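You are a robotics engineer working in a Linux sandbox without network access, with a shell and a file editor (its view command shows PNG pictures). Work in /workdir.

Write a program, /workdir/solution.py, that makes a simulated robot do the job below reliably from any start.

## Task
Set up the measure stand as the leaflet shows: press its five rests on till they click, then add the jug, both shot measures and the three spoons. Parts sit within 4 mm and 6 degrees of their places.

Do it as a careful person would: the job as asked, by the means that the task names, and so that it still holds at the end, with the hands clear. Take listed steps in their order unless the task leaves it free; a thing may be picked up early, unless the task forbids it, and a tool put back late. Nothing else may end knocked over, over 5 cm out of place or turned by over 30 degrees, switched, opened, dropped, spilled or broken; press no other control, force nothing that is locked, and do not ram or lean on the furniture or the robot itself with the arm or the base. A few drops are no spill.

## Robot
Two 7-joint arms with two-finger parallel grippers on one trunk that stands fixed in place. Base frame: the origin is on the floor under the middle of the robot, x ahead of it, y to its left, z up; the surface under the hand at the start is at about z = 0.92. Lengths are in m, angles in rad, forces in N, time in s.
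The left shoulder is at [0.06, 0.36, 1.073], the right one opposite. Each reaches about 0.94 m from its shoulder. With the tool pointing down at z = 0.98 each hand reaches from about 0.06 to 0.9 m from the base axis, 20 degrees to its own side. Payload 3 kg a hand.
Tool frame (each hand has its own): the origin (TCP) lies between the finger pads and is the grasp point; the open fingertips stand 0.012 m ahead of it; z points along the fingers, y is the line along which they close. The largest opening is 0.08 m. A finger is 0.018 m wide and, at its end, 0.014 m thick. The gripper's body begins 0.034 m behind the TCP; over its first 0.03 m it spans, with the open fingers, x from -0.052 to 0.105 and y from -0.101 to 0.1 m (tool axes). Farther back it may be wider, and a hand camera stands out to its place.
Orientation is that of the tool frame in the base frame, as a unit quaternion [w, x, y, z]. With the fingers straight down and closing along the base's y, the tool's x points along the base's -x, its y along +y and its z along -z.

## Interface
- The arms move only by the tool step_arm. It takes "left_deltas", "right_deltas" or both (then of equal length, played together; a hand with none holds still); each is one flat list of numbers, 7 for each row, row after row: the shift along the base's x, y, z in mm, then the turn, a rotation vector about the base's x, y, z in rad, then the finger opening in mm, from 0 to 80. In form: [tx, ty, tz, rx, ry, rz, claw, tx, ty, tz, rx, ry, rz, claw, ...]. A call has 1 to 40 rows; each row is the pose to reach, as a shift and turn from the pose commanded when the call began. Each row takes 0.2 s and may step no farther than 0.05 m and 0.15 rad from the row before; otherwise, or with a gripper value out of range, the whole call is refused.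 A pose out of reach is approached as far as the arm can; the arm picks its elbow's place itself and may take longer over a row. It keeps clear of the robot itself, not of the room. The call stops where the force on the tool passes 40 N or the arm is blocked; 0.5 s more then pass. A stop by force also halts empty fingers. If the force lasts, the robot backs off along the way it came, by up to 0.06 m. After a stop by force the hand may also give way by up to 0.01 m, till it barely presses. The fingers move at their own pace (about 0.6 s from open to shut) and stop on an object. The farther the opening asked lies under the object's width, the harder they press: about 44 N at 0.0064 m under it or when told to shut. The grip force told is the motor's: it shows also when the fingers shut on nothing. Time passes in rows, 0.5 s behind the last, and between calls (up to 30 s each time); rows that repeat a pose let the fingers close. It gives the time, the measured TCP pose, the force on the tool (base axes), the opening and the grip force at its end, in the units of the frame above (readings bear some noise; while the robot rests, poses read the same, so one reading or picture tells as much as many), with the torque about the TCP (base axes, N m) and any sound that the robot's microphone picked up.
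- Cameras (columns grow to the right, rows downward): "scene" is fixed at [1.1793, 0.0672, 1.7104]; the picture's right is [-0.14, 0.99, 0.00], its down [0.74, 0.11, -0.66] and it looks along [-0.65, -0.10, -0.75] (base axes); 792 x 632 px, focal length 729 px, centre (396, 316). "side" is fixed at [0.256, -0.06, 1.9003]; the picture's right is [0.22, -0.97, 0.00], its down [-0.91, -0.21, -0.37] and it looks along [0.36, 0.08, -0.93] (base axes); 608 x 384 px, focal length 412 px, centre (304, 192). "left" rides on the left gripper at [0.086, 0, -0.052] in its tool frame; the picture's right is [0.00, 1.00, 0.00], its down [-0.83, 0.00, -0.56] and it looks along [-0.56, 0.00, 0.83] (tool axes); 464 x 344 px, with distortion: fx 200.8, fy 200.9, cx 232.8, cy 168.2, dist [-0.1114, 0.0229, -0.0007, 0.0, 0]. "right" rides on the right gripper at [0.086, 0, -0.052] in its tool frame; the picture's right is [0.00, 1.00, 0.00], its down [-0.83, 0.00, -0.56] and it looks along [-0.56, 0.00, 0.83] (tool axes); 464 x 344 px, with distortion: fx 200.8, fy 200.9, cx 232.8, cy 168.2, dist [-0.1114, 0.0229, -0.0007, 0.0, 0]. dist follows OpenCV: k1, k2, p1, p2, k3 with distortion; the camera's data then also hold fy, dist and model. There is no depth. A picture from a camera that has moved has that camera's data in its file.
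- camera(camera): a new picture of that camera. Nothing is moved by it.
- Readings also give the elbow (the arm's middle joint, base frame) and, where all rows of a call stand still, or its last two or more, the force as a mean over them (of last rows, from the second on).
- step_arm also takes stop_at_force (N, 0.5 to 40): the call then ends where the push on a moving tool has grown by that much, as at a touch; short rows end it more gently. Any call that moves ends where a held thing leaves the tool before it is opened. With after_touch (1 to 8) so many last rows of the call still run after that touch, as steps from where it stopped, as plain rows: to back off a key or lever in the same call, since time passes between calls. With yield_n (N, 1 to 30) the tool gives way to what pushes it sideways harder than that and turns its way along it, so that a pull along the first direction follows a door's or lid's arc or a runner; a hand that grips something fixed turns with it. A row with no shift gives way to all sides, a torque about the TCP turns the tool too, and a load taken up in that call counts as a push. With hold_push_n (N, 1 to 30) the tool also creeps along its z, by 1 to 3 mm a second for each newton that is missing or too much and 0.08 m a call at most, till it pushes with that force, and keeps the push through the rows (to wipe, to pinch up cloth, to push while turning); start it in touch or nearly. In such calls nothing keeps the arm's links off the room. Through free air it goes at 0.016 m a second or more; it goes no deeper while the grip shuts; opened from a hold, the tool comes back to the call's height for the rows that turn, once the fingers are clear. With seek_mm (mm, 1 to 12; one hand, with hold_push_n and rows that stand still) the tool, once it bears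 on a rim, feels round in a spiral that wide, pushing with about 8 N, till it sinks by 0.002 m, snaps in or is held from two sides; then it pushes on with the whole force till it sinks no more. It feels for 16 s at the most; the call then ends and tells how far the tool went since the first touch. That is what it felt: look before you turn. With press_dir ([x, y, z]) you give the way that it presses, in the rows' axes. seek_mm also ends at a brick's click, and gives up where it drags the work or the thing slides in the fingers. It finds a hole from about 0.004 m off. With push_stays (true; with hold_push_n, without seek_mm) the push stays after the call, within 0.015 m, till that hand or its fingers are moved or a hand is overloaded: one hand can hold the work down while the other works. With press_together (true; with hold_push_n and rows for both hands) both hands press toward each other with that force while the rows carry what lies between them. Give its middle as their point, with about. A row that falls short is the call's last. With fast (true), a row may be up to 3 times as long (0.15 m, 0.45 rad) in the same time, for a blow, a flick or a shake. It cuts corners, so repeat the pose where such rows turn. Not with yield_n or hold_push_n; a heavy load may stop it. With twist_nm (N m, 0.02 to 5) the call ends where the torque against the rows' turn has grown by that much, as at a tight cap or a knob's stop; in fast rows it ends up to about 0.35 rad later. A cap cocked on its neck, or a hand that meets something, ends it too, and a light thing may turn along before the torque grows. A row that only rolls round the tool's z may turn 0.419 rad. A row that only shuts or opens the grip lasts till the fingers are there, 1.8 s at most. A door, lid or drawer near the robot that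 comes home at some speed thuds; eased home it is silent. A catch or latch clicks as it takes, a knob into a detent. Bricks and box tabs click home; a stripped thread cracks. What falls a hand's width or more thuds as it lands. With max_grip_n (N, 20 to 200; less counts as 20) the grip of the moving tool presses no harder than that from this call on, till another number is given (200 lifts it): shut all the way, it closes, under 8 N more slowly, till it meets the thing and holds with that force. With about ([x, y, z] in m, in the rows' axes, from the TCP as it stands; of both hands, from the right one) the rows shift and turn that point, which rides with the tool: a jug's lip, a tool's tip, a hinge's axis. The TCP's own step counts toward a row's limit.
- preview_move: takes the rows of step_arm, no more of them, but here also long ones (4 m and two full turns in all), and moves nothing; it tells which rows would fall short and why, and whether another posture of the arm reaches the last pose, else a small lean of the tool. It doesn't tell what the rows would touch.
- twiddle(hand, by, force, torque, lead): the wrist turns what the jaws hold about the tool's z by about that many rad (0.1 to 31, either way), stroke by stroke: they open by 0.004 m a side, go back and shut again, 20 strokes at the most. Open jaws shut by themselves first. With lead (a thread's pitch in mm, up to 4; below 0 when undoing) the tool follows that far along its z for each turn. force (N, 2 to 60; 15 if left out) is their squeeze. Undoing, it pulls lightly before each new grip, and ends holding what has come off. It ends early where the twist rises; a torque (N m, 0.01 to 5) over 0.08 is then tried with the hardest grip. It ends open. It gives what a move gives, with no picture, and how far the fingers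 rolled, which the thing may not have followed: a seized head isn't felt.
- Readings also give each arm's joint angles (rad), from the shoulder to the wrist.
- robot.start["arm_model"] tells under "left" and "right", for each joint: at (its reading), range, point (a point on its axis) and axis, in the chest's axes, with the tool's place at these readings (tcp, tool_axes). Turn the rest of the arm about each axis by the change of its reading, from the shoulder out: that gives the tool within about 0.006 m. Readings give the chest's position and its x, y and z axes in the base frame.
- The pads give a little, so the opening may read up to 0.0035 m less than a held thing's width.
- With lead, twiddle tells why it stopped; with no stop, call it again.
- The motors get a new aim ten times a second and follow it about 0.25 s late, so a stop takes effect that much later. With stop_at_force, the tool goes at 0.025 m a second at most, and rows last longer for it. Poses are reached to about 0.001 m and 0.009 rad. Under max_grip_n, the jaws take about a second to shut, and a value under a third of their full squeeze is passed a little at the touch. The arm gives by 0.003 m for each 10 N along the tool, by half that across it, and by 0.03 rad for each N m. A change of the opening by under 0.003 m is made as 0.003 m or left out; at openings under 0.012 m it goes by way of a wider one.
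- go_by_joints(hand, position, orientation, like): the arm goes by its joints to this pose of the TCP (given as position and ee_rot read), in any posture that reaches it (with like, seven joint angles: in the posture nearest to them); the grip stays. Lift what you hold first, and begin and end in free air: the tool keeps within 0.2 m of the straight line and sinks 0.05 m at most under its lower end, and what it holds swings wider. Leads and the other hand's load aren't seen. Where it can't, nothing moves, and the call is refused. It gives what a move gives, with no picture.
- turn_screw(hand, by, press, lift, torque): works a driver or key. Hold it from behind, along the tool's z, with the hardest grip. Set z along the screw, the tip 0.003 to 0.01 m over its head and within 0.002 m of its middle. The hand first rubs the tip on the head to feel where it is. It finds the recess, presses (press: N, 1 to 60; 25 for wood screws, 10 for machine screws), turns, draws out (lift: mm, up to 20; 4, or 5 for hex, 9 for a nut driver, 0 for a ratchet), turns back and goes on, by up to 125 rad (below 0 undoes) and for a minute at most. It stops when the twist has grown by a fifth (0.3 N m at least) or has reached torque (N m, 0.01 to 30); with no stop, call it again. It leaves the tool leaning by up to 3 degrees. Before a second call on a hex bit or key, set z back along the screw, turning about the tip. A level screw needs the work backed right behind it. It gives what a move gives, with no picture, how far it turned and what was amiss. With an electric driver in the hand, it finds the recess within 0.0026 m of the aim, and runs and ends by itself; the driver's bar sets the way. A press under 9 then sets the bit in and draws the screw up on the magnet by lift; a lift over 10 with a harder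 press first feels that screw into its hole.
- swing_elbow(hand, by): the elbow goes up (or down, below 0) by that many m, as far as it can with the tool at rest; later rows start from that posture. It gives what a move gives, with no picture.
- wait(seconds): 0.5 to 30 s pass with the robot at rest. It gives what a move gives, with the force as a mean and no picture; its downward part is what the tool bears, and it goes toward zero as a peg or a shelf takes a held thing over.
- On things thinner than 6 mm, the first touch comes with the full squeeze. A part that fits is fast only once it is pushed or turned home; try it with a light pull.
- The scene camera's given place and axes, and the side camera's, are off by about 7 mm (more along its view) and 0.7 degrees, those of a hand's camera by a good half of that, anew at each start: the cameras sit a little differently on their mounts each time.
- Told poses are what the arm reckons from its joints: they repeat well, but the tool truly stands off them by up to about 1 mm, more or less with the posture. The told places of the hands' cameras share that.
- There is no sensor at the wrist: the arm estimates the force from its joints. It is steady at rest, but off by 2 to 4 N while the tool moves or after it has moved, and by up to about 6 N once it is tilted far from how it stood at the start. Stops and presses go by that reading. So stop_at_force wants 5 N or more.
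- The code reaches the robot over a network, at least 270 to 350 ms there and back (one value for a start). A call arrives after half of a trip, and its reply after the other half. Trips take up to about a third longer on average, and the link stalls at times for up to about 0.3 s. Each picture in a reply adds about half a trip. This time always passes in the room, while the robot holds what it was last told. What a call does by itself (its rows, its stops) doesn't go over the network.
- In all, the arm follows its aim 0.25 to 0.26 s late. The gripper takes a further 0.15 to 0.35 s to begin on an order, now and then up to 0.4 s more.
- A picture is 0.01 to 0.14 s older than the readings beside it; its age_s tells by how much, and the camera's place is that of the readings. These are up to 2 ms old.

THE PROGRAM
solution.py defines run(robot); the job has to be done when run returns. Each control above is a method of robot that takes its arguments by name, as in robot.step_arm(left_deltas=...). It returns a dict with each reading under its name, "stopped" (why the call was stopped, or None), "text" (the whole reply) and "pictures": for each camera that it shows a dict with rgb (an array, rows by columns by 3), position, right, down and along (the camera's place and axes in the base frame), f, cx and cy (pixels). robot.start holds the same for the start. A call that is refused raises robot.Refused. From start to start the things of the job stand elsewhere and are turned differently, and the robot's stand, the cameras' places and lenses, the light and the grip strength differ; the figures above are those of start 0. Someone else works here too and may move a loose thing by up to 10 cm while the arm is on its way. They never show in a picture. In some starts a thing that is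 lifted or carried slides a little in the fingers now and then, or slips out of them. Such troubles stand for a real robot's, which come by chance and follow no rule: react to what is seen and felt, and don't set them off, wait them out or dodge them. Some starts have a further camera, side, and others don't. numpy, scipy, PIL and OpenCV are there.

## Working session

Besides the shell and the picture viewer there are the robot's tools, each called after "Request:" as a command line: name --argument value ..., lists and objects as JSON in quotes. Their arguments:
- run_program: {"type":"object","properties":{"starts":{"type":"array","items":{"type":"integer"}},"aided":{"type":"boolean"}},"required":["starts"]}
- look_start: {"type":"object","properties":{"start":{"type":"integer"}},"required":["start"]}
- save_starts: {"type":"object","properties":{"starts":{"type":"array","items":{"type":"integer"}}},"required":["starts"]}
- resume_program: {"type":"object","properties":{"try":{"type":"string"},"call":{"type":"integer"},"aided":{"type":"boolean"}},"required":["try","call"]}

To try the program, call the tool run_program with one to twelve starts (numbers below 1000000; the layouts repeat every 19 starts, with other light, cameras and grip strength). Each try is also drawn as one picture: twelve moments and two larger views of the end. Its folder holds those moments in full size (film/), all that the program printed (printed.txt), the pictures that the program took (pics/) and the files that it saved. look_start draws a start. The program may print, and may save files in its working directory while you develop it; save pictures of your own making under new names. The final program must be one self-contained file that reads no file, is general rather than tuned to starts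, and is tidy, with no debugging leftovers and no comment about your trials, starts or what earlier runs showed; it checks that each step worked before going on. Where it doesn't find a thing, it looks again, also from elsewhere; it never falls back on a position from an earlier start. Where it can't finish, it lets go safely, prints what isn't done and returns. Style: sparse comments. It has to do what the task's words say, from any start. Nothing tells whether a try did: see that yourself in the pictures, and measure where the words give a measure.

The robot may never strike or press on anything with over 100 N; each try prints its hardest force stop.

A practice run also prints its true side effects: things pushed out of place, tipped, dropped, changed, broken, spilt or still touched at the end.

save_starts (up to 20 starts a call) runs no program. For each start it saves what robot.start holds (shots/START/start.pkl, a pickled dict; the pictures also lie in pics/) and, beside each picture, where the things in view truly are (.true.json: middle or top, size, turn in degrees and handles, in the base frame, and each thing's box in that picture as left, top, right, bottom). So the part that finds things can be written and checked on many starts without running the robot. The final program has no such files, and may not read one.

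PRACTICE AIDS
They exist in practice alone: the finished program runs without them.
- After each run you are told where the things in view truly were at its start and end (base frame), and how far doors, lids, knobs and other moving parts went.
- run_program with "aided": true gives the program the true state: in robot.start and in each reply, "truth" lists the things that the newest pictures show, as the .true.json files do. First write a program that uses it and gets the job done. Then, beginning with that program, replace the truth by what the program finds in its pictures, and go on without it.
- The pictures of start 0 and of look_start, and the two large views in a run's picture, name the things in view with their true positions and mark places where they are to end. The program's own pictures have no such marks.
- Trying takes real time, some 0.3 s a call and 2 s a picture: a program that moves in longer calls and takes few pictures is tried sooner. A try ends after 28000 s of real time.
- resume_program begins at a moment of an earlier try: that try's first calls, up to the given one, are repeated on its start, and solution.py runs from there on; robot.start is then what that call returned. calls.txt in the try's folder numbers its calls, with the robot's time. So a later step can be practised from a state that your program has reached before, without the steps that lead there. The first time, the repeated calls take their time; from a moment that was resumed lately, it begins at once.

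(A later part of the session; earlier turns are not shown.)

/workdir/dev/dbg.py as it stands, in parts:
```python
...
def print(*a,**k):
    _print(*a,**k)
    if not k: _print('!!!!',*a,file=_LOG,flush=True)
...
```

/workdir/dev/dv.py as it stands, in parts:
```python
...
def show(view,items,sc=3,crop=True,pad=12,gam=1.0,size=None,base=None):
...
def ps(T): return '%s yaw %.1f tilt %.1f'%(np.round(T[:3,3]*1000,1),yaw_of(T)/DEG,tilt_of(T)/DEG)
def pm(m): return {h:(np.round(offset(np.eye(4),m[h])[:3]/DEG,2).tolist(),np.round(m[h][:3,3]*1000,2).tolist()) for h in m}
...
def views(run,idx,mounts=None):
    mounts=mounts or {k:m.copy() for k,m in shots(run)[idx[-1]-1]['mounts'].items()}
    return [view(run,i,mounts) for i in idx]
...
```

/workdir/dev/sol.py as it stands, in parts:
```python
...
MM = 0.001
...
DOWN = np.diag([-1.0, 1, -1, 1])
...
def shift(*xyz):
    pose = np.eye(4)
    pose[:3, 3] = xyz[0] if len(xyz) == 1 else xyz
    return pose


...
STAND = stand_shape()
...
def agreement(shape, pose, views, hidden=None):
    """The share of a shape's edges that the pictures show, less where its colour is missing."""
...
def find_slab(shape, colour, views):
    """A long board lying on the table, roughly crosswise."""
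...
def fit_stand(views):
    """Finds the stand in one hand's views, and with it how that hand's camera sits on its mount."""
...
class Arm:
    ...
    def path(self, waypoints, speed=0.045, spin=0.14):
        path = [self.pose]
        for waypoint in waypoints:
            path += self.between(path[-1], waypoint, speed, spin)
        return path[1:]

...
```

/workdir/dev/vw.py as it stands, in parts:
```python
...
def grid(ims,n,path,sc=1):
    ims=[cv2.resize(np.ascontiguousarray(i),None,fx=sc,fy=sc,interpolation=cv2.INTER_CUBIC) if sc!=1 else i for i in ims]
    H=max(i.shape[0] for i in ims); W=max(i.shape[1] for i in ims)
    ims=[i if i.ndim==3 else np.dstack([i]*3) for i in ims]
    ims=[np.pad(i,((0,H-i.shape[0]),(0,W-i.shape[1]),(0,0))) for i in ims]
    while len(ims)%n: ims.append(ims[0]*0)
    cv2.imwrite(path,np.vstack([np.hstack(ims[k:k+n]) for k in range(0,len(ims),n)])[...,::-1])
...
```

```bash
cd /workdir && cat src/j_job.py dev/dbg.py dev/dv.py dev/head.py dev/exp.sh build.sh dev/t_cal.py
```

```text
# ---------------------------------------------------------------- handling

class Job(Bench):
    def planner(self, part, *without):
        """The arm that has just looked at the part is preferred."""
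        arms = [(arm, 1.5 * (part.seen_by not in (None, arm))) for arm in self.arms]
        return Planner(self.space(part, *without), self.stand, arms)

    def choose(self, part):
        """The next step for a part, or for a neighbour that is in its way."""
        plan = self.planner(part).plan(part)
        loose = [other for other in self.parts if other is not part and other.pose is not None and not other.done]
        loose.sort(key=lambda other: np.linalg.norm(other.middle() - part.middle()))
        for others in [[other] for other in loose[:3]] + [loose[:3]]:
            if plan is None and self.planner(part, *others).plan(part):
                plans = [move for other in others for move in self.planner(other).moves(other, other.pose)[:1]]
                plan = next(iter(plans), None)
        if plan is None:
            part.seen_by = None
            for arm in self.arms:
                arm.shunned.clear()
            raise Trouble("there is no room to take hold of it")
        return plan

    def check_reach(self, plan):
        part, arm = plan.part, plan.arm
        grasp = part.pose @ plan.hold
        space = self.space()
        way = space.route(arm, arm.pose, space.above(grasp, 0.035))
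        legs = [[*way[:-1:4], way[-1], grasp]]
        if isinstance(plan, Transfer):
            space, load, seat = self.space(part), part.load(plan.hold, plan.width), plan.goal @ plan.hold
            way = space.route(arm, grasp, space.above(seat, 0.012, load), load)
            legs.append([*legs[0], *way[:-1:4], way[-1], seat])
        for leg in legs:
            if not arm.can_follow(leg):
                arm.shunned += [leg[-1]] * 3
                raise Trouble(f"the {arm.hand} arm cannot go that way")

    def approach(self, plan):
        """Brings the open fingers down round the part, if it is still where it was seen."""
        part, arm = plan.part, plan.arm
        grasp, space = part.pose @ plan.hold, self.space()
        hover = space.above(grasp, 0.035)
        part.seen_by = None
        self.travel(arm, hover, space, plan.opening)
        if not part.still_there(self.rig.look(arm.hand)):
            raise Trouble("it is not where it was")
        arm.settle(hover)
        arm.touch(shift(Z * 0.008) @ grasp, 8)
        if distance(arm.pose, grasp)[0] < 0.011:
            arm.settle(shift(Z * 0.008) @ grasp)
            if arm.touch(grasp, 8) < 2.5 * MM:
                return arm.settle(grasp)
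        arm.shunned.append(grasp)
        arm.move(hover, speed=0.02)
        raise Trouble("the fingers met something on the way down")

    def withdraw(self, arm, opening):
        arm.set_fingers(opening)
        arm.move(self.space().above(arm.pose, 0.02), speed=0.015)

    def shove(self, plan):
        self.approach(plan)
        plan.arm.touch(shift(plan.push) @ plan.arm.pose, 8)
        plan.part.pose = shift(plan.push - 4 * MM * unit(plan.push)) @ plan.part.pose
        plan.arm.move(shift(-2 * MM * unit(plan.push)) @ plan.arm.pose)
        self.withdraw(plan.arm, plan.opening)

    def transfer(self, plan):
        part, arm = plan.part, plan.arm
        self.approach(plan)
        origin = part.pose
        arm.set_fingers(0)
        if not self.holds(plan):
            arm.shunned.append(arm.pose)
            self.withdraw(arm, plan.opening)
            raise Trouble("the fingers missed it")
        try:
            self.deliver(plan)
        except Trouble:
            self.put_back(plan, origin)
            raise
        finally:
            self.withdraw(arm, plan.opening)

    @staticmethod
    def holds(plan):
        return max(plan.width - 4 * MM, 0.8 * MM) < plan.arm.gap < plan.width + 4 * MM

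    def carry(self, plan, goal):
        """Brings the held part over a goal; gives the hold that the camera then shows, and the view."""
        part, arm = plan.part, plan.arm
        space, load = self.space(part), part.load(plan.hold, plan.width)
        try:
            self.travel(arm, space.above(goal @ plan.hold, 0.012, load), space, 0, load)
        finally:
            part.pose = arm.pose @ inv(plan.hold)
        if not self.holds(plan):
            raise Trouble("it slipped out of the fingers")
        view = self.rig.look(arm.hand)
        part.pose = part.in_hand(view)
        return inv(part.pose) @ view.tool, view

    def deliver(self, plan):
        part, arm, goal = plan.part, plan.arm, plan.goal
        hold, view = self.carry(plan, goal)
        if plan.final:
            place = inv(self.stand) @ goal
            if not self.follow_stand([view]):
                self.stand_lost = True
                raise Trouble("the stand is not where it was")
            goal = self.stand @ place
        seat = goal @ hold
        over = at_height(seat, arm.pose[2, 3])
        arm.move(over)
        arm.settle(over)
        if plan.final and part.clicks:
            self.press(arm, seat)
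            part.done = True
        else:
            self.set_down(arm, seat, plan.final and part.name in RINGS)
        part.pose = goal

    def press(self, arm, seat):
        self.rig.clicked = False
        for _ in range(2):
            arm.send([arm.pose] * 10, hold_push_n=30, seek_mm=4, press_dir=[0, 0, -1])
            if not self.rig.clicked and arm.pose[2, 3] < seat[2, 3] + 4 * MM:
                arm.touch(shift(-Z * 0.013) @ arm.pose, 36)
            if self.rig.clicked:
                return
            over = shift(Z * 0.014) @ seat
            arm.move(at_height(arm.pose, over[2, 3]), over)
            arm.settle(over)
        raise Trouble("it did not click")

    def set_down(self, arm, seat, into_ring=False):
        short = arm.touch(shift(-Z * 1.5 * MM) @ seat, 6)
        if into_ring and short > 5 * MM:
            arm.send([arm.pose] * 10, hold_push_n=8, seek_mm=4, press_dir=[0, 0, -1])

    def put_back(self, plan, origin):
        """Sets a part that is still held down where it came from, or else where it is."""
        part, arm = plan.part, plan.arm
        try:
            if self.holds(plan):
                self.set_down(arm, origin @ self.carry(plan, origin)[0])
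                part.pose = origin
                return
        except Trouble:
            if self.holds(plan):
                arm.touch(shift(Z * (TABLE - apply(part.pose, part.skin)[:, 2].min())) @ arm.pose, 6)
        part.pose = shift(Z * (TABLE - apply(part.pose, part.skin)[:, 2].min())) @ part.pose

    def in_place(self, part):
        gone, turned = part.astray(self.stand)
        return gone < 2.8 * MM and turned < 4.5 * DEG

    def advance(self, part):
        """Does the next thing that the part needs."""
        if self.stand_lost:
            self.find_stand(self.nearest_arm(self.stand[:3, 3]))
            self.stand_lost = False
        elif part.pose is None or any(other.pose is None and other.last_seen is not None for other in self.parts):
            self.find_missing()
        elif part.seen_by is None:
            plan = self.planner(part).plan(part)
            self.examine(part, plan.arm if plan else self.nearest_arm(part.middle()))
        elif not part.clicks and self.in_place(part):
            part.done = True
        else:
            plan = self.choose(part)
            if plan.part.seen_by is not plan.arm:
                return self.examine(plan.part, plan.arm)
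            self.make_way(plan.arm)
            self.check_reach(plan)
            if isinstance(plan, Shove):
                return self.shove(plan)
            self.transfer(plan)
            if plan.final and not part.done:
                self.examine(part, plan.arm)

    def bring(self, part):
        for arm in self.arms:
            arm.shunned.clear()
        for _ in range(40):
            if part.done:
                return
            try:
                self.advance(part)
            except Trouble as trouble:
                print(f"The {part.name}: {trouble}")
        raise Trouble(f"the {part.name} would not go in its place")

    def work(self):
        self.stand_lost = False
        for arm in self.arms:
            self.find_stand(arm)
        self.take_stock()
        for part in self.parts:
            self.bring(part)


def run(robot):
    job = Job(robot)
    try:
        job.work()
    except Trouble as trouble:
        print(f"Stopped: {trouble}")
    for arm in job.arms:
        try:
            job.park(arm)
        except Trouble as trouble:
            print(f"While clearing the {arm.hand} hand: {trouble}")
    left = [part.name for part in job.parts if not part.done]
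    print("Not done: " + ", ".join(left) if left else "The stand is set up.")

import pickle as _pk, time as _time, functools as _ft, traceback as _tb
_SHOTS=[]; _J=[None]; _TAG=['']; _T0=_time.time()
_TN={'fork rest':'brass fork rest','handle rest':'notched handle rest','small cup':'small spoon cup','large cup':'large spoon cup','tablespoon':'measuring tablespoon','teaspoon':'measuring teaspoon','bar spoon':'bar spoon','single measure':'single shot measure','double measure':'double shot measure','jug':'measuring jug'}
_LOG=open('log.txt','w')
def L(*a):
    print('%4.0f'%_J[0].rig.reply['time'],*a,file=_LOG,flush=True)
_print=print
def print(*a,**k):
    _print(*a,**k)
    if not k: _print('!!!!',*a,file=_LOG,flush=True)
def ps(T): return 'None' if T is None else '(%.1f %.1f %.1f y%.1f t%.1f)'%(*(T[:3,3]*1000),yaw_of(T)/DEG,tilt_of(T)/DEG)
def rel(T): return None if T is None else inv(_J[0].stand)@T
_cam=[None]
def _look(self,hand):
    arm=self.arms[hand]; r=self.robot.camera(camera=hand); picture=r['pictures'][hand]; _cam[0]=r.get('truth')
    v=View(picture,hand,arm.pose,arm.gap,self.mounts); v.idx=len(_SHOTS); J=_J[0]
    d=dict(picture); d['rgb']=cv2.imencode('.png',np.ascontiguousarray(d['rgb']))[1]
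    _SHOTS.append(dict(d,hand=hand,tcp=v.tool[:3,3].copy(),R=v.tool[:3,:3].copy(),gap=v.gap,mounts={k:m.copy() for k,m in self.mounts.items()},tag=_TAG[0],truth=_cam[0],stand=J.stand,board=J.board,anchor=J.anchor,parts=[(p.pose,p.done) for p in J.parts]))
    return v
Rig.look=_look
def terr(part):
    if not _cam[0] or part.pose is None: return ''
    c=[t for t in _cam[0] if t['name']==_TN[part.name]]
    if not c: return 'notruth'
    t=min(c,key=lambda t:np.linalg.norm(part.middle()-t['centre']))
    return 'err%s ty%s tt%s'%(np.round((part.middle()-t['centre'])*1000).astype(int).tolist(),t['yaw'],t['tilt'])
def _wrap(cls,name,before=None,after=None,tag=False):
    f=getattr(cls,name)
    @_ft.wraps(f)
    def g(self,*a,**k):
        old=_TAG[0]
        if tag: _TAG[0]=name+(':'+(a[0].part.name if hasattr(a[0],'part') else a[0].name) if a and (hasattr(a[0],'part') or hasattr(a[0],'name')) else '')
        c=before(self,*a,**k) if before else None
        try: r=f(self,*a,**k)
        finally: _TAG[0]=old
        if after: after(self,r,c,*a,**k)
        return r
    setattr(cls,name,g)
_ji=Job.__init__
def _jinit(self,robot): _ji(self,robot); _J[0]=self
Job.__init__=_jinit
def _call(self,r,c,name,**k):
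    hand='left' if 'left_deltas' in k else 'right'; a=self.arms[hand]
    if r.get('stopped') or r.get('heard') or 'seek_mm' in k:
        L('    .',hand[0],{x:y for x,y in k.items() if 'deltas' not in x and x!='press_dir'},ps(rel(a.pose@DOWN)),'F',r[hand+'_force'],(r['stopped'] or '').split(': ',1)[-1][:70],r.get('heard') or '',[v for x,v in r.items() if 'went' in x] or '')
_wrap(Rig,'call',None,_call)
_wrap(Bench,'find_stand',None,lambda s,r,c,arm:L('stand',arm.hand,ps(s.stand)),True)
_wrap(Bench,'take_stock',None,None,True)
_wrap(Bench,'find_missing',lambda s:L('MISSING',[p.name for p in s.parts if p.pose is None]),None,True)
_wrap(Bench,'search',None,lambda s,r,c,*a:L('search #%d'%len(_SHOTS),'board',ps(rel(s.board)),' '.join(p.name[:2]+ps(rel(p.pose)) for p in s.parts if not p.done)))
_SC=[]
_ag=agreement
def agreement(shape,pose,views,hidden=None):
    a=_ag(shape,pose,views,hidden); _SC.append((shape,a)); return a
def _best(shape): return max([a for s,a in _SC if s is shape] or [-1])
def _exa(s,r,c,part,arm,**k):
    L('examine',part.name,arm.hand[0],'#%d'%len(_SHOTS),'%.2f'%_best(part.shape),ps(rel(part.pose)),terr(part),'astray %.1f %.1f'%(part.astray(s.stand)[0]*1000,part.astray(s.stand)[1]/DEG) if part.pose is not None and part.astray(s.stand)[0]<.03 else '')
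_wrap(Bench,'examine',lambda *a,**k:_SC.clear(),_exa,True)
_wrap(Bench,'lose',lambda s,p:L('LOSE',p.name,'%.2f'%_best(p.shape)))
_wrap(Bench,'follow_stand',lambda s,v:(s.stand,_SC.__len__()),lambda s,r,c,v:L('  stand #%d'%len(_SHOTS),r,'%.2f'%_SC[-1][1],ps(inv(c[0])@s.stand)))
def _pl(s,plan):
    g=plan.part.pose@plan.hold
    if isinstance(plan,Shove): L('SHOVE',plan.part.name,plan.arm.hand[0],ps(rel(g@DOWN)),np.round(plan.push*1000)); return
    L('FINAL' if plan.final else 'MOVE',plan.part.name,plan.arm.hand[0],'c%.1f'%plan.cost,ps(rel(g@DOWN)),'->',ps(rel(plan.goal@plan.hold@DOWN)),'w%.0f/%.0f'%(plan.width*1000,plan.opening*1000))
_wrap(Job,'transfer',_pl,None,True); _wrap(Job,'shove',_pl,None,True)
_wrap(Job,'approach',None,None,True); _wrap(Job,'carry',None,None,True)
_wrap(Part,'still_there',None,lambda p,r,c,v:L('  hover #%d'%len(_SHOTS),bool(r),'%.2f'%_SC[-1][1]) if not r or _SC[-1][1]<0.5 else None)
_wrap(Part,'in_hand',lambda p,v:(p.pose,_ag(p.shape,p.pose,[v])),lambda p,r,c,v:L('  held #%d'%len(_SHOTS),'gap %.1f'%(v.gap*1000),'%.2f'%c[1],terr(p),'slid '+str(np.round(offset(inv(v.tool)@c[0],inv(v.tool)@r)/([DEG]*3+[MM]*3),1)) if r is not c[0] else ''))
_wrap(Job,'set_down',None,lambda s,r,c,arm,seat,*a:L('  down',np.round((arm.pose-seat)[:3,3]*1000,1),'F',arm.reading('force')))
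_wrap(Job,'press',None,lambda s,r,c,arm,seat,*a:L('  pressed',np.round((arm.pose-seat)[:3,3]*1000,1)))
_cf=Arm.can_follow
def _canf(self,w):
    r=_cf(self,w)
    if not r:
        try: L('  PREVIEW',self.hand,ps(rel(w[-1]@DOWN)),len(self.path(w,0.2,0.6)),[l for l in self.rig.robot.preview_move(**self.rows(self.path(w,0.2,0.6)))['text'].split('\n') if not l.startswith(('left_','right_','chest','time'))])
        except Exception as e: L('  PREVIEW refused',e)
    return r
Arm.can_follow=_canf
_run=run
def run(robot):
    try: _run(robot)
    except Exception: print(_tb.format_exc()[-900:])
    finally:
        L('end real %.0f cpu %.0f pics %d'%(_time.time()-_T0,_time.process_time(),len(_SHOTS))); _pk.dump(_SHOTS,open('shots.pkl','wb'))
import sys; sys.path.insert(0,'/workdir/dev')
from sol import *
from vw import load, grid
def mkviews(S,mounts=None):
    mounts=mounts or {'left':np.eye(4),'right':np.eye(4)}
    V=[]
    for s in S:
        T=np.eye(4); T[:3,:3]=s['R']; T[:3,3]=s['tcp']
        V.append(View(s,s['hand'],T,s.get('gap',0.08),mounts))
    return V
def show(view,items,sc=3,crop=True,pad=12,gam=1.0,size=None,base=None):
    im=(np.clip((view.rgb if base is None else np.dstack([base]*3))*0.85,0,1)**gam*255).astype('uint8').copy()
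    im[~view.clear]=(im[~view.clear]*0.7+np.array([0,0,70])).astype('uint8')
    C=[Contour(s,p,view) for s,p in items]
    uv=np.vstack([c.uv for c in C]) if C else np.zeros((0,2))
    x0,y0,x1,y1=0,0,*SIZE
    if crop and len(uv):
        x0,y0=np.maximum(uv.min(0).astype(int)-pad,0); x1,y1=np.minimum(uv.max(0).astype(int)+pad,SIZE)
    if size: sc=min(size[0]/(x1-x0),size[1]/(y1-y0))
    im=cv2.resize(im[y0:y1,x0:x1],None,fx=sc,fy=sc,interpolation=cv2.INTER_CUBIC)
    for p in uv: cv2.circle(im,tuple(np.round(((p-[x0,y0]+0.5)*sc-0.5)*8).astype(int)),8,(255,0,255),-1,cv2.LINE_AA,3)
    return im
def fitshape(make,p0,obs,free=None,iters=6,calib=False,reaches=(3,3,2,2,1.5,1.5),pw=0.02,colour=None):
    """obs: list of [pose,views,slack]; shape params by finite differences on nearest contour"""
    from scipy.spatial import cKDTree
    p=dict(p0); keys=free or list(p); priors=[o[0] for o in obs]
    for reach in reaches:
        sh=make(**p); alt=[make(**{**p,k:p[k]+0.2}) for k in keys]
        n=len(keys); N=n+6*len(obs)+12; A=np.zeros((N,N)); b=np.zeros(N)
        A[:n,:n]+=np.eye(n)*pw; b[:n]-=pw*np.array([p[k]-p0[k] for k in keys])
        mounts=obs[0][1][0].mounts
        for j,h in enumerate(HANDS):
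            a=n+6*len(obs)+6*j; st=spread(.5,5)**-2.0*(1 if calib else 1e9)
            A[a:a+6,a:a+6]+=np.diag(st); b[a:a+6]-=st*offset(np.eye(4),mounts[h])*calib
        res=[]
        for i,(pose,views,slack) in enumerate(obs):
            a=n+6*i; A[a:a+6,a:a+6]+=np.diag(slack**-2.0); b[a:a+6]-=slack**-2.0*offset(priors[i],pose)
            for v in views:
                c=Contour(sh,pose,v,2.0)
                if len(c.uv)<4: continue
                g,s=c.search(v,reach,colour); w=s**2/(1+(g/(0.45*reach))**2)**2
                J=np.zeros((len(g),N))
                for k,al in enumerate(alt):
                    c2=Contour(al,pose,v,0.5)
                    d,ix=cKDTree(np.c_[c2.points*2000,c2.normal*3]).query(np.c_[c.points*2000,c.normal*3])
                    J[:,k]=((c2.uv[ix]-c.uv)*c.normal).sum(1)/0.2*(d<2)
                J[:,a:a+6]=np.c_[np.cross(c.points-pose[:3,3],c.pull),c.pull]
                m=n+6*len(obs)+6*HANDS.index(v.hand)
                J[:,m:m+6]=-np.c_[np.cross(c.seen,c.pull_seen),c.pull_seen]
                A+=(J.T*w)@J; b+=(J.T*w)@g; res.append((np.sum(w*g*g),np.sum(w),len(w)))
        st=np.linalg.solve(A,b)
        for k,key in enumerate(keys): p[key]+=st[k]
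        for i,o in enumerate(obs): o[0]=nudge(o[0],st[n+6*i:n+6*i+6])
        if calib:
            for j,h in enumerate(HANDS):
                a=n+6*len(obs)+6*j; mounts[h]=mounts[h]@nudge(np.eye(4),st[a:a+6])
    r=np.sum(res,0); print('rms',np.sqrt(r[0]/r[1]).round(3),'w',(r[1]/r[2]).round(2),{k:round(float(p[k]),2) for k in keys})
    return p
def ps(T): return '%s yaw %.1f tilt %.1f'%(np.round(T[:3,3]*1000,1),yaw_of(T)/DEG,tilt_of(T)/DEG)
def pm(m): return {h:(np.round(offset(np.eye(4),m[h])[:3]/DEG,2).tolist(),np.round(m[h][:3,3]*1000,2).tolist()) for h in m}
def raw(run,idx,n=4,sc=1,crop=None):
    S=load(run); ims=[S[i]['rgb'] if crop is None else S[i]['rgb'][crop[1]:crop[3],crop[0]:crop[2]] for i in idx]
    grid(ims,n,'/workdir/v/a.png',sc)
import glob as _g
def loadrun(f):
    import pickle
    S=pickle.load(open(f,'rb')); mounts={k:v.copy() for k,v in S[-1]['mounts'].items()}
    V=mkviews(S,mounts)
    for v,s in zip(V,S): v.tag=s.get('tag'); v.truth=s.get('truth'); v.stand=s.get('stand')
    return V
def mosaic(V,h,step=0.0015):
    L=[v.from_above(v.rgb,TABLE+h) for v in V]
    im=sum(a*w[...,None] for a,w in L)/(sum(w for _,w in L)[...,None]+1e-3)
    return (np.clip(im*0.85,0,1)*255).astype('uint8')[::-1,::-1]
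from vw import dec
_cache={}
def shots(run,lo=0,hi=None):
    import pickle
    if run not in _cache: _cache[run]=pickle.load(open(_g.glob(f'/workdir/runs/{run}*/shots.pkl')[0],'rb'))
    return _cache[run]
def view(run,i,mounts=None):
    """i as in the log: #i is the i-th picture (1-based)"""
    s=dec([shots(run)[i-1]])[0]; v=mkviews([s],mounts or {k:m.copy() for k,m in s['mounts'].items()})[0]; v.s=s; return v
def views(run,idx,mounts=None):
    mounts=mounts or {k:m.copy() for k,m in shots(run)[idx[-1]-1]['mounts'].items()}
    return [view(run,i,mounts) for i in idx]
def pics(run,idx,n=4,sc=0.8,crop=None):
    ims=[]
    for i in idx:
        im=dec([shots(run)[i-1]])[0]['rgb'].copy()
        if crop: im=im[crop[1]:crop[3],crop[0]:crop[2]].copy()
        cv2.putText(im,str(i),(5,20),0,0.6,(255,0,255),2); ims.append(im)
    grid(ims,n,'/workdir/v/a.png',sc)
class _R:
    def __init__(s,robot):
        s.r=robot; s.Refused=robot.Refused; s.start=dict(robot.start)
        s.start.setdefault('arm_model',{'left':{'point':[[0.06,0.36,0.0]]},'right':{'point':[[0.06,-0.36,0.0]]}})
    def __getattr__(s,k): return getattr(s.r,k)
def boot(robot):
    j=Job(_R(robot)); j.stand=j.anchor=shift(0,0,TABLE); return j
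def st(tag,a): print(tag,ps(a.pose@DOWN),'F',a.reading('force'),'M',a.reading('moment'),'gap %.1f'%(a.gap*1000),'gf',a.reading('grasp_force'),a.rig.reply.get('heard') or '',(a.rig.reply['stopped'] or '')[:60])
def tru(j,hand,*names):
    j.rig.look(hand); print('   ',[(t['name'][:9],t['centre'],t['yaw'],t['tilt']) for t in _cam[0] if any(n in t['name'] for n in names)])
def fin(): _pk.dump(_SHOTS,open('shots.pkl','wb'))
#!/bin/bash
cd /workdir; ./build.sh; cat dev/dbg.py $1 >> solution.py
#!/bin/bash
cd /workdir; cat src/[a-z]_*.py > solution.py; cp solution.py dev/sol.py
import sys; sys.path.insert(0,'/workdir/dev')
from dv import *
import pickle,time
def cal(V):
    V[0].mounts[V[0].hand]=np.eye(4)
    G=[g for g in (find_slab(STAND,"walnut",[v]) for v in V) if g is not None]; S=nudge(G[0],np.median([offset(G[0],g) for g in G],0))
    outline=Shape(STAND.solids)
    sl=spread((0.05,0.05,3),(10,10,0.7)); pr=S.copy(); pr[2,3]=TABLE
    S=fit(outline,S,V,sl,(16,12,8,6,4),'walnut',True,pr)
    S=fit(outline,S,V,sl,(4,3),'dark',True,pr)
    S=fit(STAND,S,V,sl,(4,3,2,2,1.5,1.5),'dark',True,pr)
    return S
if __name__=='__main__':
  for f in sorted(_f for _f in __import__('glob').glob('runs/00[89]*/shots.pkl')):
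    SS=pickle.load(open(f,'rb')); M={}
    for hand in HANDS:
        V=mkviews([s for s in SS if s['tag']=='calib' and s['hand']==hand]); t=time.time()
        S=cal(V); M[hand]=V[0].mounts[hand]
        print(f[5:16],hand[0],ps(S),np.round(offset(np.eye(4),M[hand])*1000,1),np.round([agreement(STAND,S,[v]) for v in V],2),round(time.time()-t,1))
        for s in SS:
            if s['tag']=='calib' and s['hand']==hand: s['stand']=S
    SS[-1]['mounts']=M; pickle.dump(SS,open(f,'wb'))
```

```bash
cd /workdir && export OMP_NUM_THREADS=1 && cat > /tmp/c1.py <<'E'
import sys; sys.path.insert(0,'/workdir/dev')
from dv import *
for idx in (range(1,7),range(7,13),range(13,19)):
    M={'left':np.eye(4),'right':np.eye(4)}
    V=views('010_start19',list(idx),M)
    for v in V:
        g=find_slab(STAND,'walnut',[v]); print('  ',None if g is None else ps(g), ps(v.tool@DOWN))
    S=fit_stand(V); print(ps(S),pm(M),np.round([agreement(STAND,S,[v]) for v in V],2))
    if idx[0]==7:
        grid([show(v,[(STAND,S)],size=(620,420)) for v in V],3,'/workdir/v/a.png',1)
E
python3 /tmp/c1.py
```

```text
   [ 739.4 -149.6  919.7] yaw 0.3 tilt 0.0 [ 550.3  -79.7 1180.1] yaw -0.1 tilt 6.0
   [ 735.8 -143.2  919.4] yaw 0.8 tilt 0.0 [ 669.1 -180.6 1070.1] yaw -74.0 tilt 0.1
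   [ 739.3 -152.5  919.6] yaw 1.3 tilt 0.0 [ 669.8 -179.4 1069.8] yaw 0.3 tilt 0.1
   [ 736.5 -147.7  919. ] yaw -0.2 tilt 0.1 [ 669.5 -179.9 1069.6] yaw 74.7 tilt 0.1
   [ 729.1 -153.1  920. ] yaw 0.3 tilt 0.0 [ 709.1 -110.2 1030.3] yaw 0.5 tilt 20.1
   [ 736.3 -147.   919.4] yaw 1.3 tilt 0.1 [ 709.3 -229.9 1039.4] yaw 0.5 tilt 17.1
[ 735.7 -147.4  919.2] yaw 0.1 tilt 0.0 {'left': ([0.0, 0.0, 0.0], [0.0, 0.0, 0.0]), 'right': ([0.23, 0.07, 0.19], [0.79, 2.67, -0.62])} [0.73 0.81 0.77 0.76 0.69 0.75]
   [ 748.6 -158.   920.1] yaw 1.0 tilt 0.0 [ 549.5   80.7 1180.1] yaw 0.2 tilt 5.7
   [ 743.3 -145.4  920.2] yaw 0.3 tilt 0.0 [ 638.8  -97.4 1069.8] yaw -73.8 tilt 0.4
   [ 747.4 -157.9  919.9] yaw 1.9 tilt 0.0 [ 639.5  -98.7 1070.6] yaw 1.0 tilt 0.2
   [ 742.3 -196.3  921. ] yaw 0.6 tilt 0.1 [ 638.6  -98.5 1069.7] yaw 75.4 tilt 0.2
   [ 742.1 -146.1  920.1] yaw 0.3 tilt 0.0 [ 716.9  -57.5 1030.9] yaw 0.9 tilt 20.3
   [ 745.  -154.7  919.8] yaw 1.2 tilt 0.1 [ 672.6 -140.9 1040.1] yaw 1.3 tilt 17.1
[ 741.5 -154.9  920.4] yaw 1.1 tilt 0.0 {'left': ([0.55, 0.38, -0.05], [-2.47, 1.03, 0.77]), 'right': ([0.0, 0.0, 0.0], [0.0, 0.0, 0.0])} [0.73 0.39 0.51 0.49 0.51 0.44]
   [ 746.1 -146.7  920. ] yaw 0.5 tilt 0.0 [ 550.4 -100.4 1180. ] yaw -0.2 tilt 5.8
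   [ 743.  -159.2  920.1] yaw 0.3 tilt 0.0 [ 644.4  -92.2 1070.5] yaw -73.7 tilt 0.1
   [ 746.9 -158.4  919.9] yaw 1.8 tilt 0.0 [ 644.2  -92.6 1070. ] yaw 0.2 tilt 0.2
   [ 743.1 -203.6  920.7] yaw 1.0 tilt 0.1 [ 644.4  -93.1 1069.9] yaw 74.9 tilt 0.1
   [ 742.5 -146.6  919.9] yaw 0.3 tilt 0.0 [ 715.   -46.3 1030.2] yaw 0.6 tilt 20.0
   [ 745.8 -155.7  919.6] yaw 1.3 tilt 0.1 [ 669.8 -129.3 1040.5] yaw 0.6 tilt 17.6
[ 738.3 -151.8  920.6] yaw 0.6 tilt 0.0 {'left': ([0.34, 0.03, 0.02], [0.37, -1.24, 2.53]), 'right': ([0.0, 0.0, 0.0], [0.0, 0.0, 0.0])} [0.7  0.51 0.62 0.59 0.48 0.47]
```

View /workdir/v/a.png

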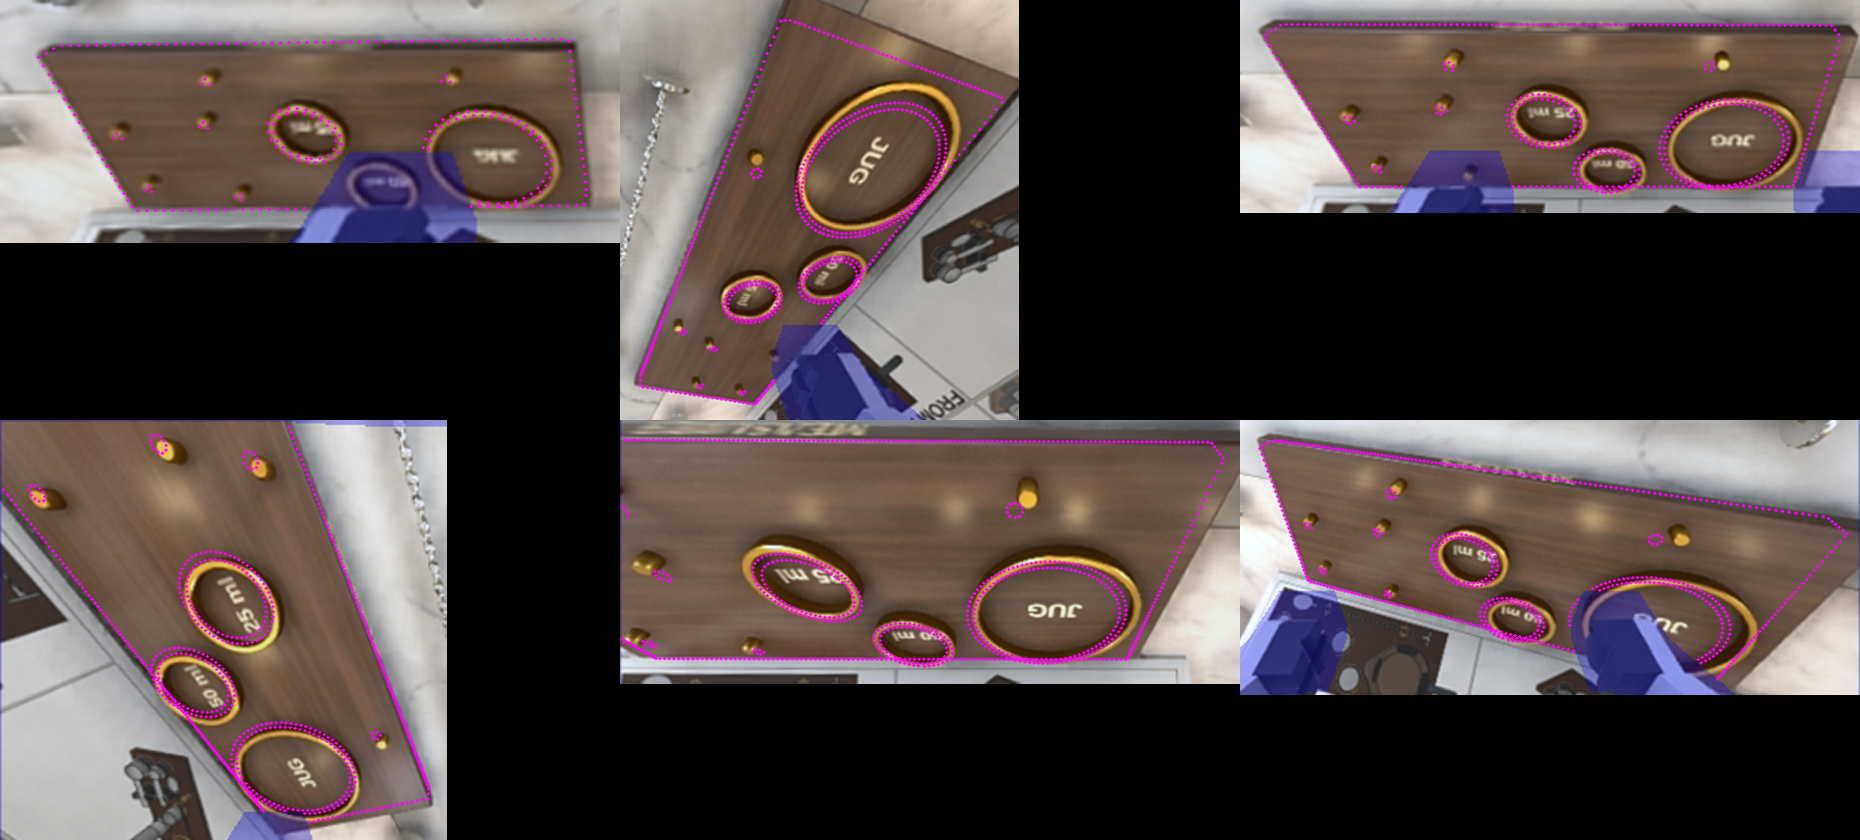

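```bash
cd /workdir && export OMP_NUM_THREADS=1 && cat > /tmp/c2.py <<'E'
import sys,time; sys.path.insert(0,'/workdir/dev')
from dv import *
for idx in (range(7,13),range(13,19)):
  M={'left':np.eye(4),'right':np.eye(4)}
  V=views('010_start19',list(idx),M)
  for dz in (-10,-5,0,5,10,15):
    M['left']=shift(0,0,dz*MM); t=time.time()
    S=fit_stand(V); print(dz,ps(S),pm(M)['left'],np.round([agreement(STAND,S,[v]) for v in V],2),round(time.time()-t,1))
E
python3 /tmp/c2.py; python3 dev/t_cal.py 2>&1 | tail -30
```

```text
-10 [ 737.8 -149.1  920.5] yaw 0.4 tilt 0.0 ([0.52, 0.26, 0.2], [-1.17, -0.2, 5.25]) [0.81 0.67 0.74 0.82 0.65 0.69] 1.8
-5 [ 737.8 -149.   920.5] yaw 0.3 tilt 0.1 ([0.55, -0.41, 0.28], [1.63, 0.14, 5.98]) [0.63 0.78 0.73 0.75 0.67 0.72] 1.9
0 [ 741.5 -154.9  920.4] yaw 1.1 tilt 0.0 ([0.55, 0.38, -0.05], [-2.47, 1.03, 0.77]) [0.73 0.39 0.51 0.49 0.51 0.44] 2.1
5 [ 737.  -149.1  920.9] yaw 0.2 tilt 0.1 ([0.47, -0.11, 0.33], [0.35, -0.2, 6.62]) [0.72 0.83 0.75 0.77 0.72 0.74] 2.0
10 [ 736.9 -149.1  920.6] yaw 0.2 tilt 0.1 ([0.43, -0.04, 0.36], [0.08, -0.54, 7.03]) [0.76 0.84 0.76 0.74 0.74 0.74] 2.2
15 [ 737.2 -148.9  920.5] yaw 0.2 tilt 0.0 ([0.32, -0.09, 0.37], [0.54, -1.1, 6.91]) [0.72 0.83 0.77 0.62 0.71 0.75] 2.1
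-10 [ 737.5 -150.6  921. ] yaw 0.1 tilt 0.0 ([0.43, 0.04, 0.37], [-0.12, -0.72, 3.54]) [0.77 0.59 0.72 0.77 0.43 0.62] 2.1
-5 [ 737.3 -149.   920.8] yaw 0.2 tilt 0.0 ([0.43, -0.15, 0.24], [0.75, -0.42, 6.16]) [0.79 0.82 0.75 0.79 0.71 0.75] 2.1
0 [ 738.3 -151.8  920.6] yaw 0.6 tilt 0.0 ([0.34, 0.03, 0.02], [0.37, -1.24, 2.53]) [0.7  0.51 0.62 0.59 0.48 0.47] 2.1
5 [ 737.3 -148.9  920.8] yaw 0.3 tilt 0.1 ([0.4, -0.18, 0.21], [0.96, -0.54, 6.12]) [0.79 0.82 0.75 0.77 0.71 0.75] 2.1
10 [ 736.9 -149.1  920.7] yaw 0.2 tilt 0.1 ([0.44, -0.05, 0.28], [0.31, -0.49, 6.57]) [0.81 0.83 0.77 0.8  0.71 0.75] 2.1
15 [ 736.8 -149.1  920.7] yaw 0.1 tilt 0.1 ([0.43, -0.04, 0.3], [0.22, -0.56, 6.71]) [0.81 0.84 0.77 0.8  0.72 0.75] 2.2
008_start23 r [736.9 -48.5 919.3] yaw -0.1 tilt 0.0 [-9.1 -6.6  5.1  0.2  3.  -2.8] [0.7  0.83 0.71 0.79 0.66 0.75] 2.3
008_start23 l [735.9 -47.6 920.3] yaw 0.0 tilt 0.0 [-5.5  5.7  4.9 -0.   2.4 -1.1] [0.85 0.84 0.83 0.81 0.76 0.83] 2.3
008_start33 r [637.7  51.8 918.6] yaw -0.0 tilt 0.0 [-9.5  6.9 -4.3 -1.8 -0.2  1.1] [0.72 0.72 0.72 0.72 0.61 0.66] 2.2
008_start33 l [635.9  51.8 920. ] yaw 0.1 tilt 0.0 [ 0.9  0.9 -0.2 -2.5 -1.4 -0.4] [0.77 0.78 0.72 0.71 0.67 0.72] 2.1
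009_start19 r [ 735.9 -147.4  919. ] yaw 0.1 tilt 0.0 [ 2.7  1.4  4.1  0.8  2.3 -0.9] [0.71 0.77 0.75 0.78 0.68 0.74] 2.1
009_start19 l [ 736.9 -148.9  920.6] yaw 0.1 tilt 0.0 [ 7.1  0.8  6.1  0.  -0.8  7.1] [0.77 0.83 0.82 0.8  0.72 0.81] 2.3
009_start20 r [637.4   1.6 919. ] yaw 0.1 tilt 0.0 [ 4.3  5.6  6.8 -4.1  0.1 -6.3] [0.79 0.78 0.7  0.81 0.65 0.72] 2.3
009_start20 l [635.6   2.9 919.4] yaw 0.1 tilt 0.0 [ 4.1 -5.   1.4  0.3 -2.5 -4. ] [0.87 0.81 0.8  0.77 0.74 0.79] 2.1
009_start21 r [737.1   2.4 919.4] yaw 0.1 tilt 0.1 [ 7.1  4.8 -2.9  2.4  0.1  0.2] [0.77 0.82 0.73 0.81 0.68 0.74] 2.2
009_start21 l [736.    2.6 919.9] yaw 0.2 tilt 0.0 [-2.4  1.5 -2.1 -2.5  1.5  4.3] [0.81 0.83 0.84 0.83 0.78 0.8 ] 2.2
009_start24 r [635.1   2.  919. ] yaw 0.1 tilt 0.0 [ 0.9  6.3  2.  -3.   1.4 -6.4] [0.88 0.83 0.75 0.83 0.71 0.81] 2.3
009_start24 l [636.8   2.  920.2] yaw 0.1 tilt 0.0 [ 4.6 -0.8  3.1  4.9 -0.8 -8.9] [0.8  0.85 0.8  0.78 0.73 0.8 ] 2.3
009_start25 r [736.7  51.5 919.8] yaw 0.3 tilt 0.0 [ 0.4 -1.3 -1.8  2.6  5.3  3.5] [0.76 0.8  0.79 0.81 0.73 0.74] 2.1
009_start25 l [736.8  53.  920.9] yaw 0.4 tilt 0.0 [ 5.6  1.6 -6.5 -1.8 -2.5  4.8] [0.76 0.77 0.76 0.73 0.66 0.69] 2.2
009_start27 r [735.5  53.2 919.9] yaw 0.2 tilt 0.1 [-0.6 -3.6 -4.4  1.2 -4.6 -0.7] [0.78 0.84 0.77 0.83 0.76 0.76] 2.1
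009_start27 l [736.5  52.  920.2] yaw 0.1 tilt 0.0 [ 0.8 -3.8  3.3  1.   3.3  0.9] [0.73 0.8  0.71 0.78 0.68 0.75] 2.2
009_start30 r [737.  -98.9 920.3] yaw 0.1 tilt 0.0 [-1.4  2.9 -4.8  3.5  1.  -1.8] [0.81 0.82 0.78 0.83 0.74 0.79] 2.4
009_start30 l [736.2 -97.8 920.1] yaw -0.1 tilt 0.0 [-3.5  1.8  5.   6.8 -3.   1.3] [0.72 0.78 0.76 0.79 0.67 0.75] 2.5
009_start31 r [685.4 -48.1 919.2] yaw 0.1 tilt 0.0 [-0.   3.6  0.6  0.3 -0.7 -0.2] [0.8  0.84 0.78 0.85 0.73 0.79] 2.4
009_start31 l [687.5 -47.4 919. ] yaw 0.0 tilt 0.0 [-0.9  2.5 -1.3  2.5  3.7  1.1] [0.75 0.79 0.69 0.76 0.64 0.71] 2.5
009_start34 r [686.3 -97.2 919.3] yaw 0.3 tilt 0.1 [-0.5  1.9  3.7 -3.1 -4.4 -2.7] [0.74 0.78 0.75 0.81 0.65 0.7 ] 2.5
009_start34 l [686.6 -97.4 920.7] yaw 0.2 tilt 0.0 [ 4.2  8.2 -0.3  1.6 -2.5  1.2] [0.79 0.72 0.79 0.79 0.68 0.63] 2.5
009_start36 r [635.4 -97.6 919.6] yaw 0.1 tilt 0.0 [-8.6 10.8 -0.1  4.5 -0.7  2.5] [0.85 0.85 0.78 0.83 0.75 0.78] 2.4
009_start36 l [637.  -97.3 919.3] yaw 0.3 tilt 0.1 [-6.5  5.6 -2.4 -0.   1.6  3.6] [0.8  0.85 0.81 0.8  0.72 0.79] 2.4
```

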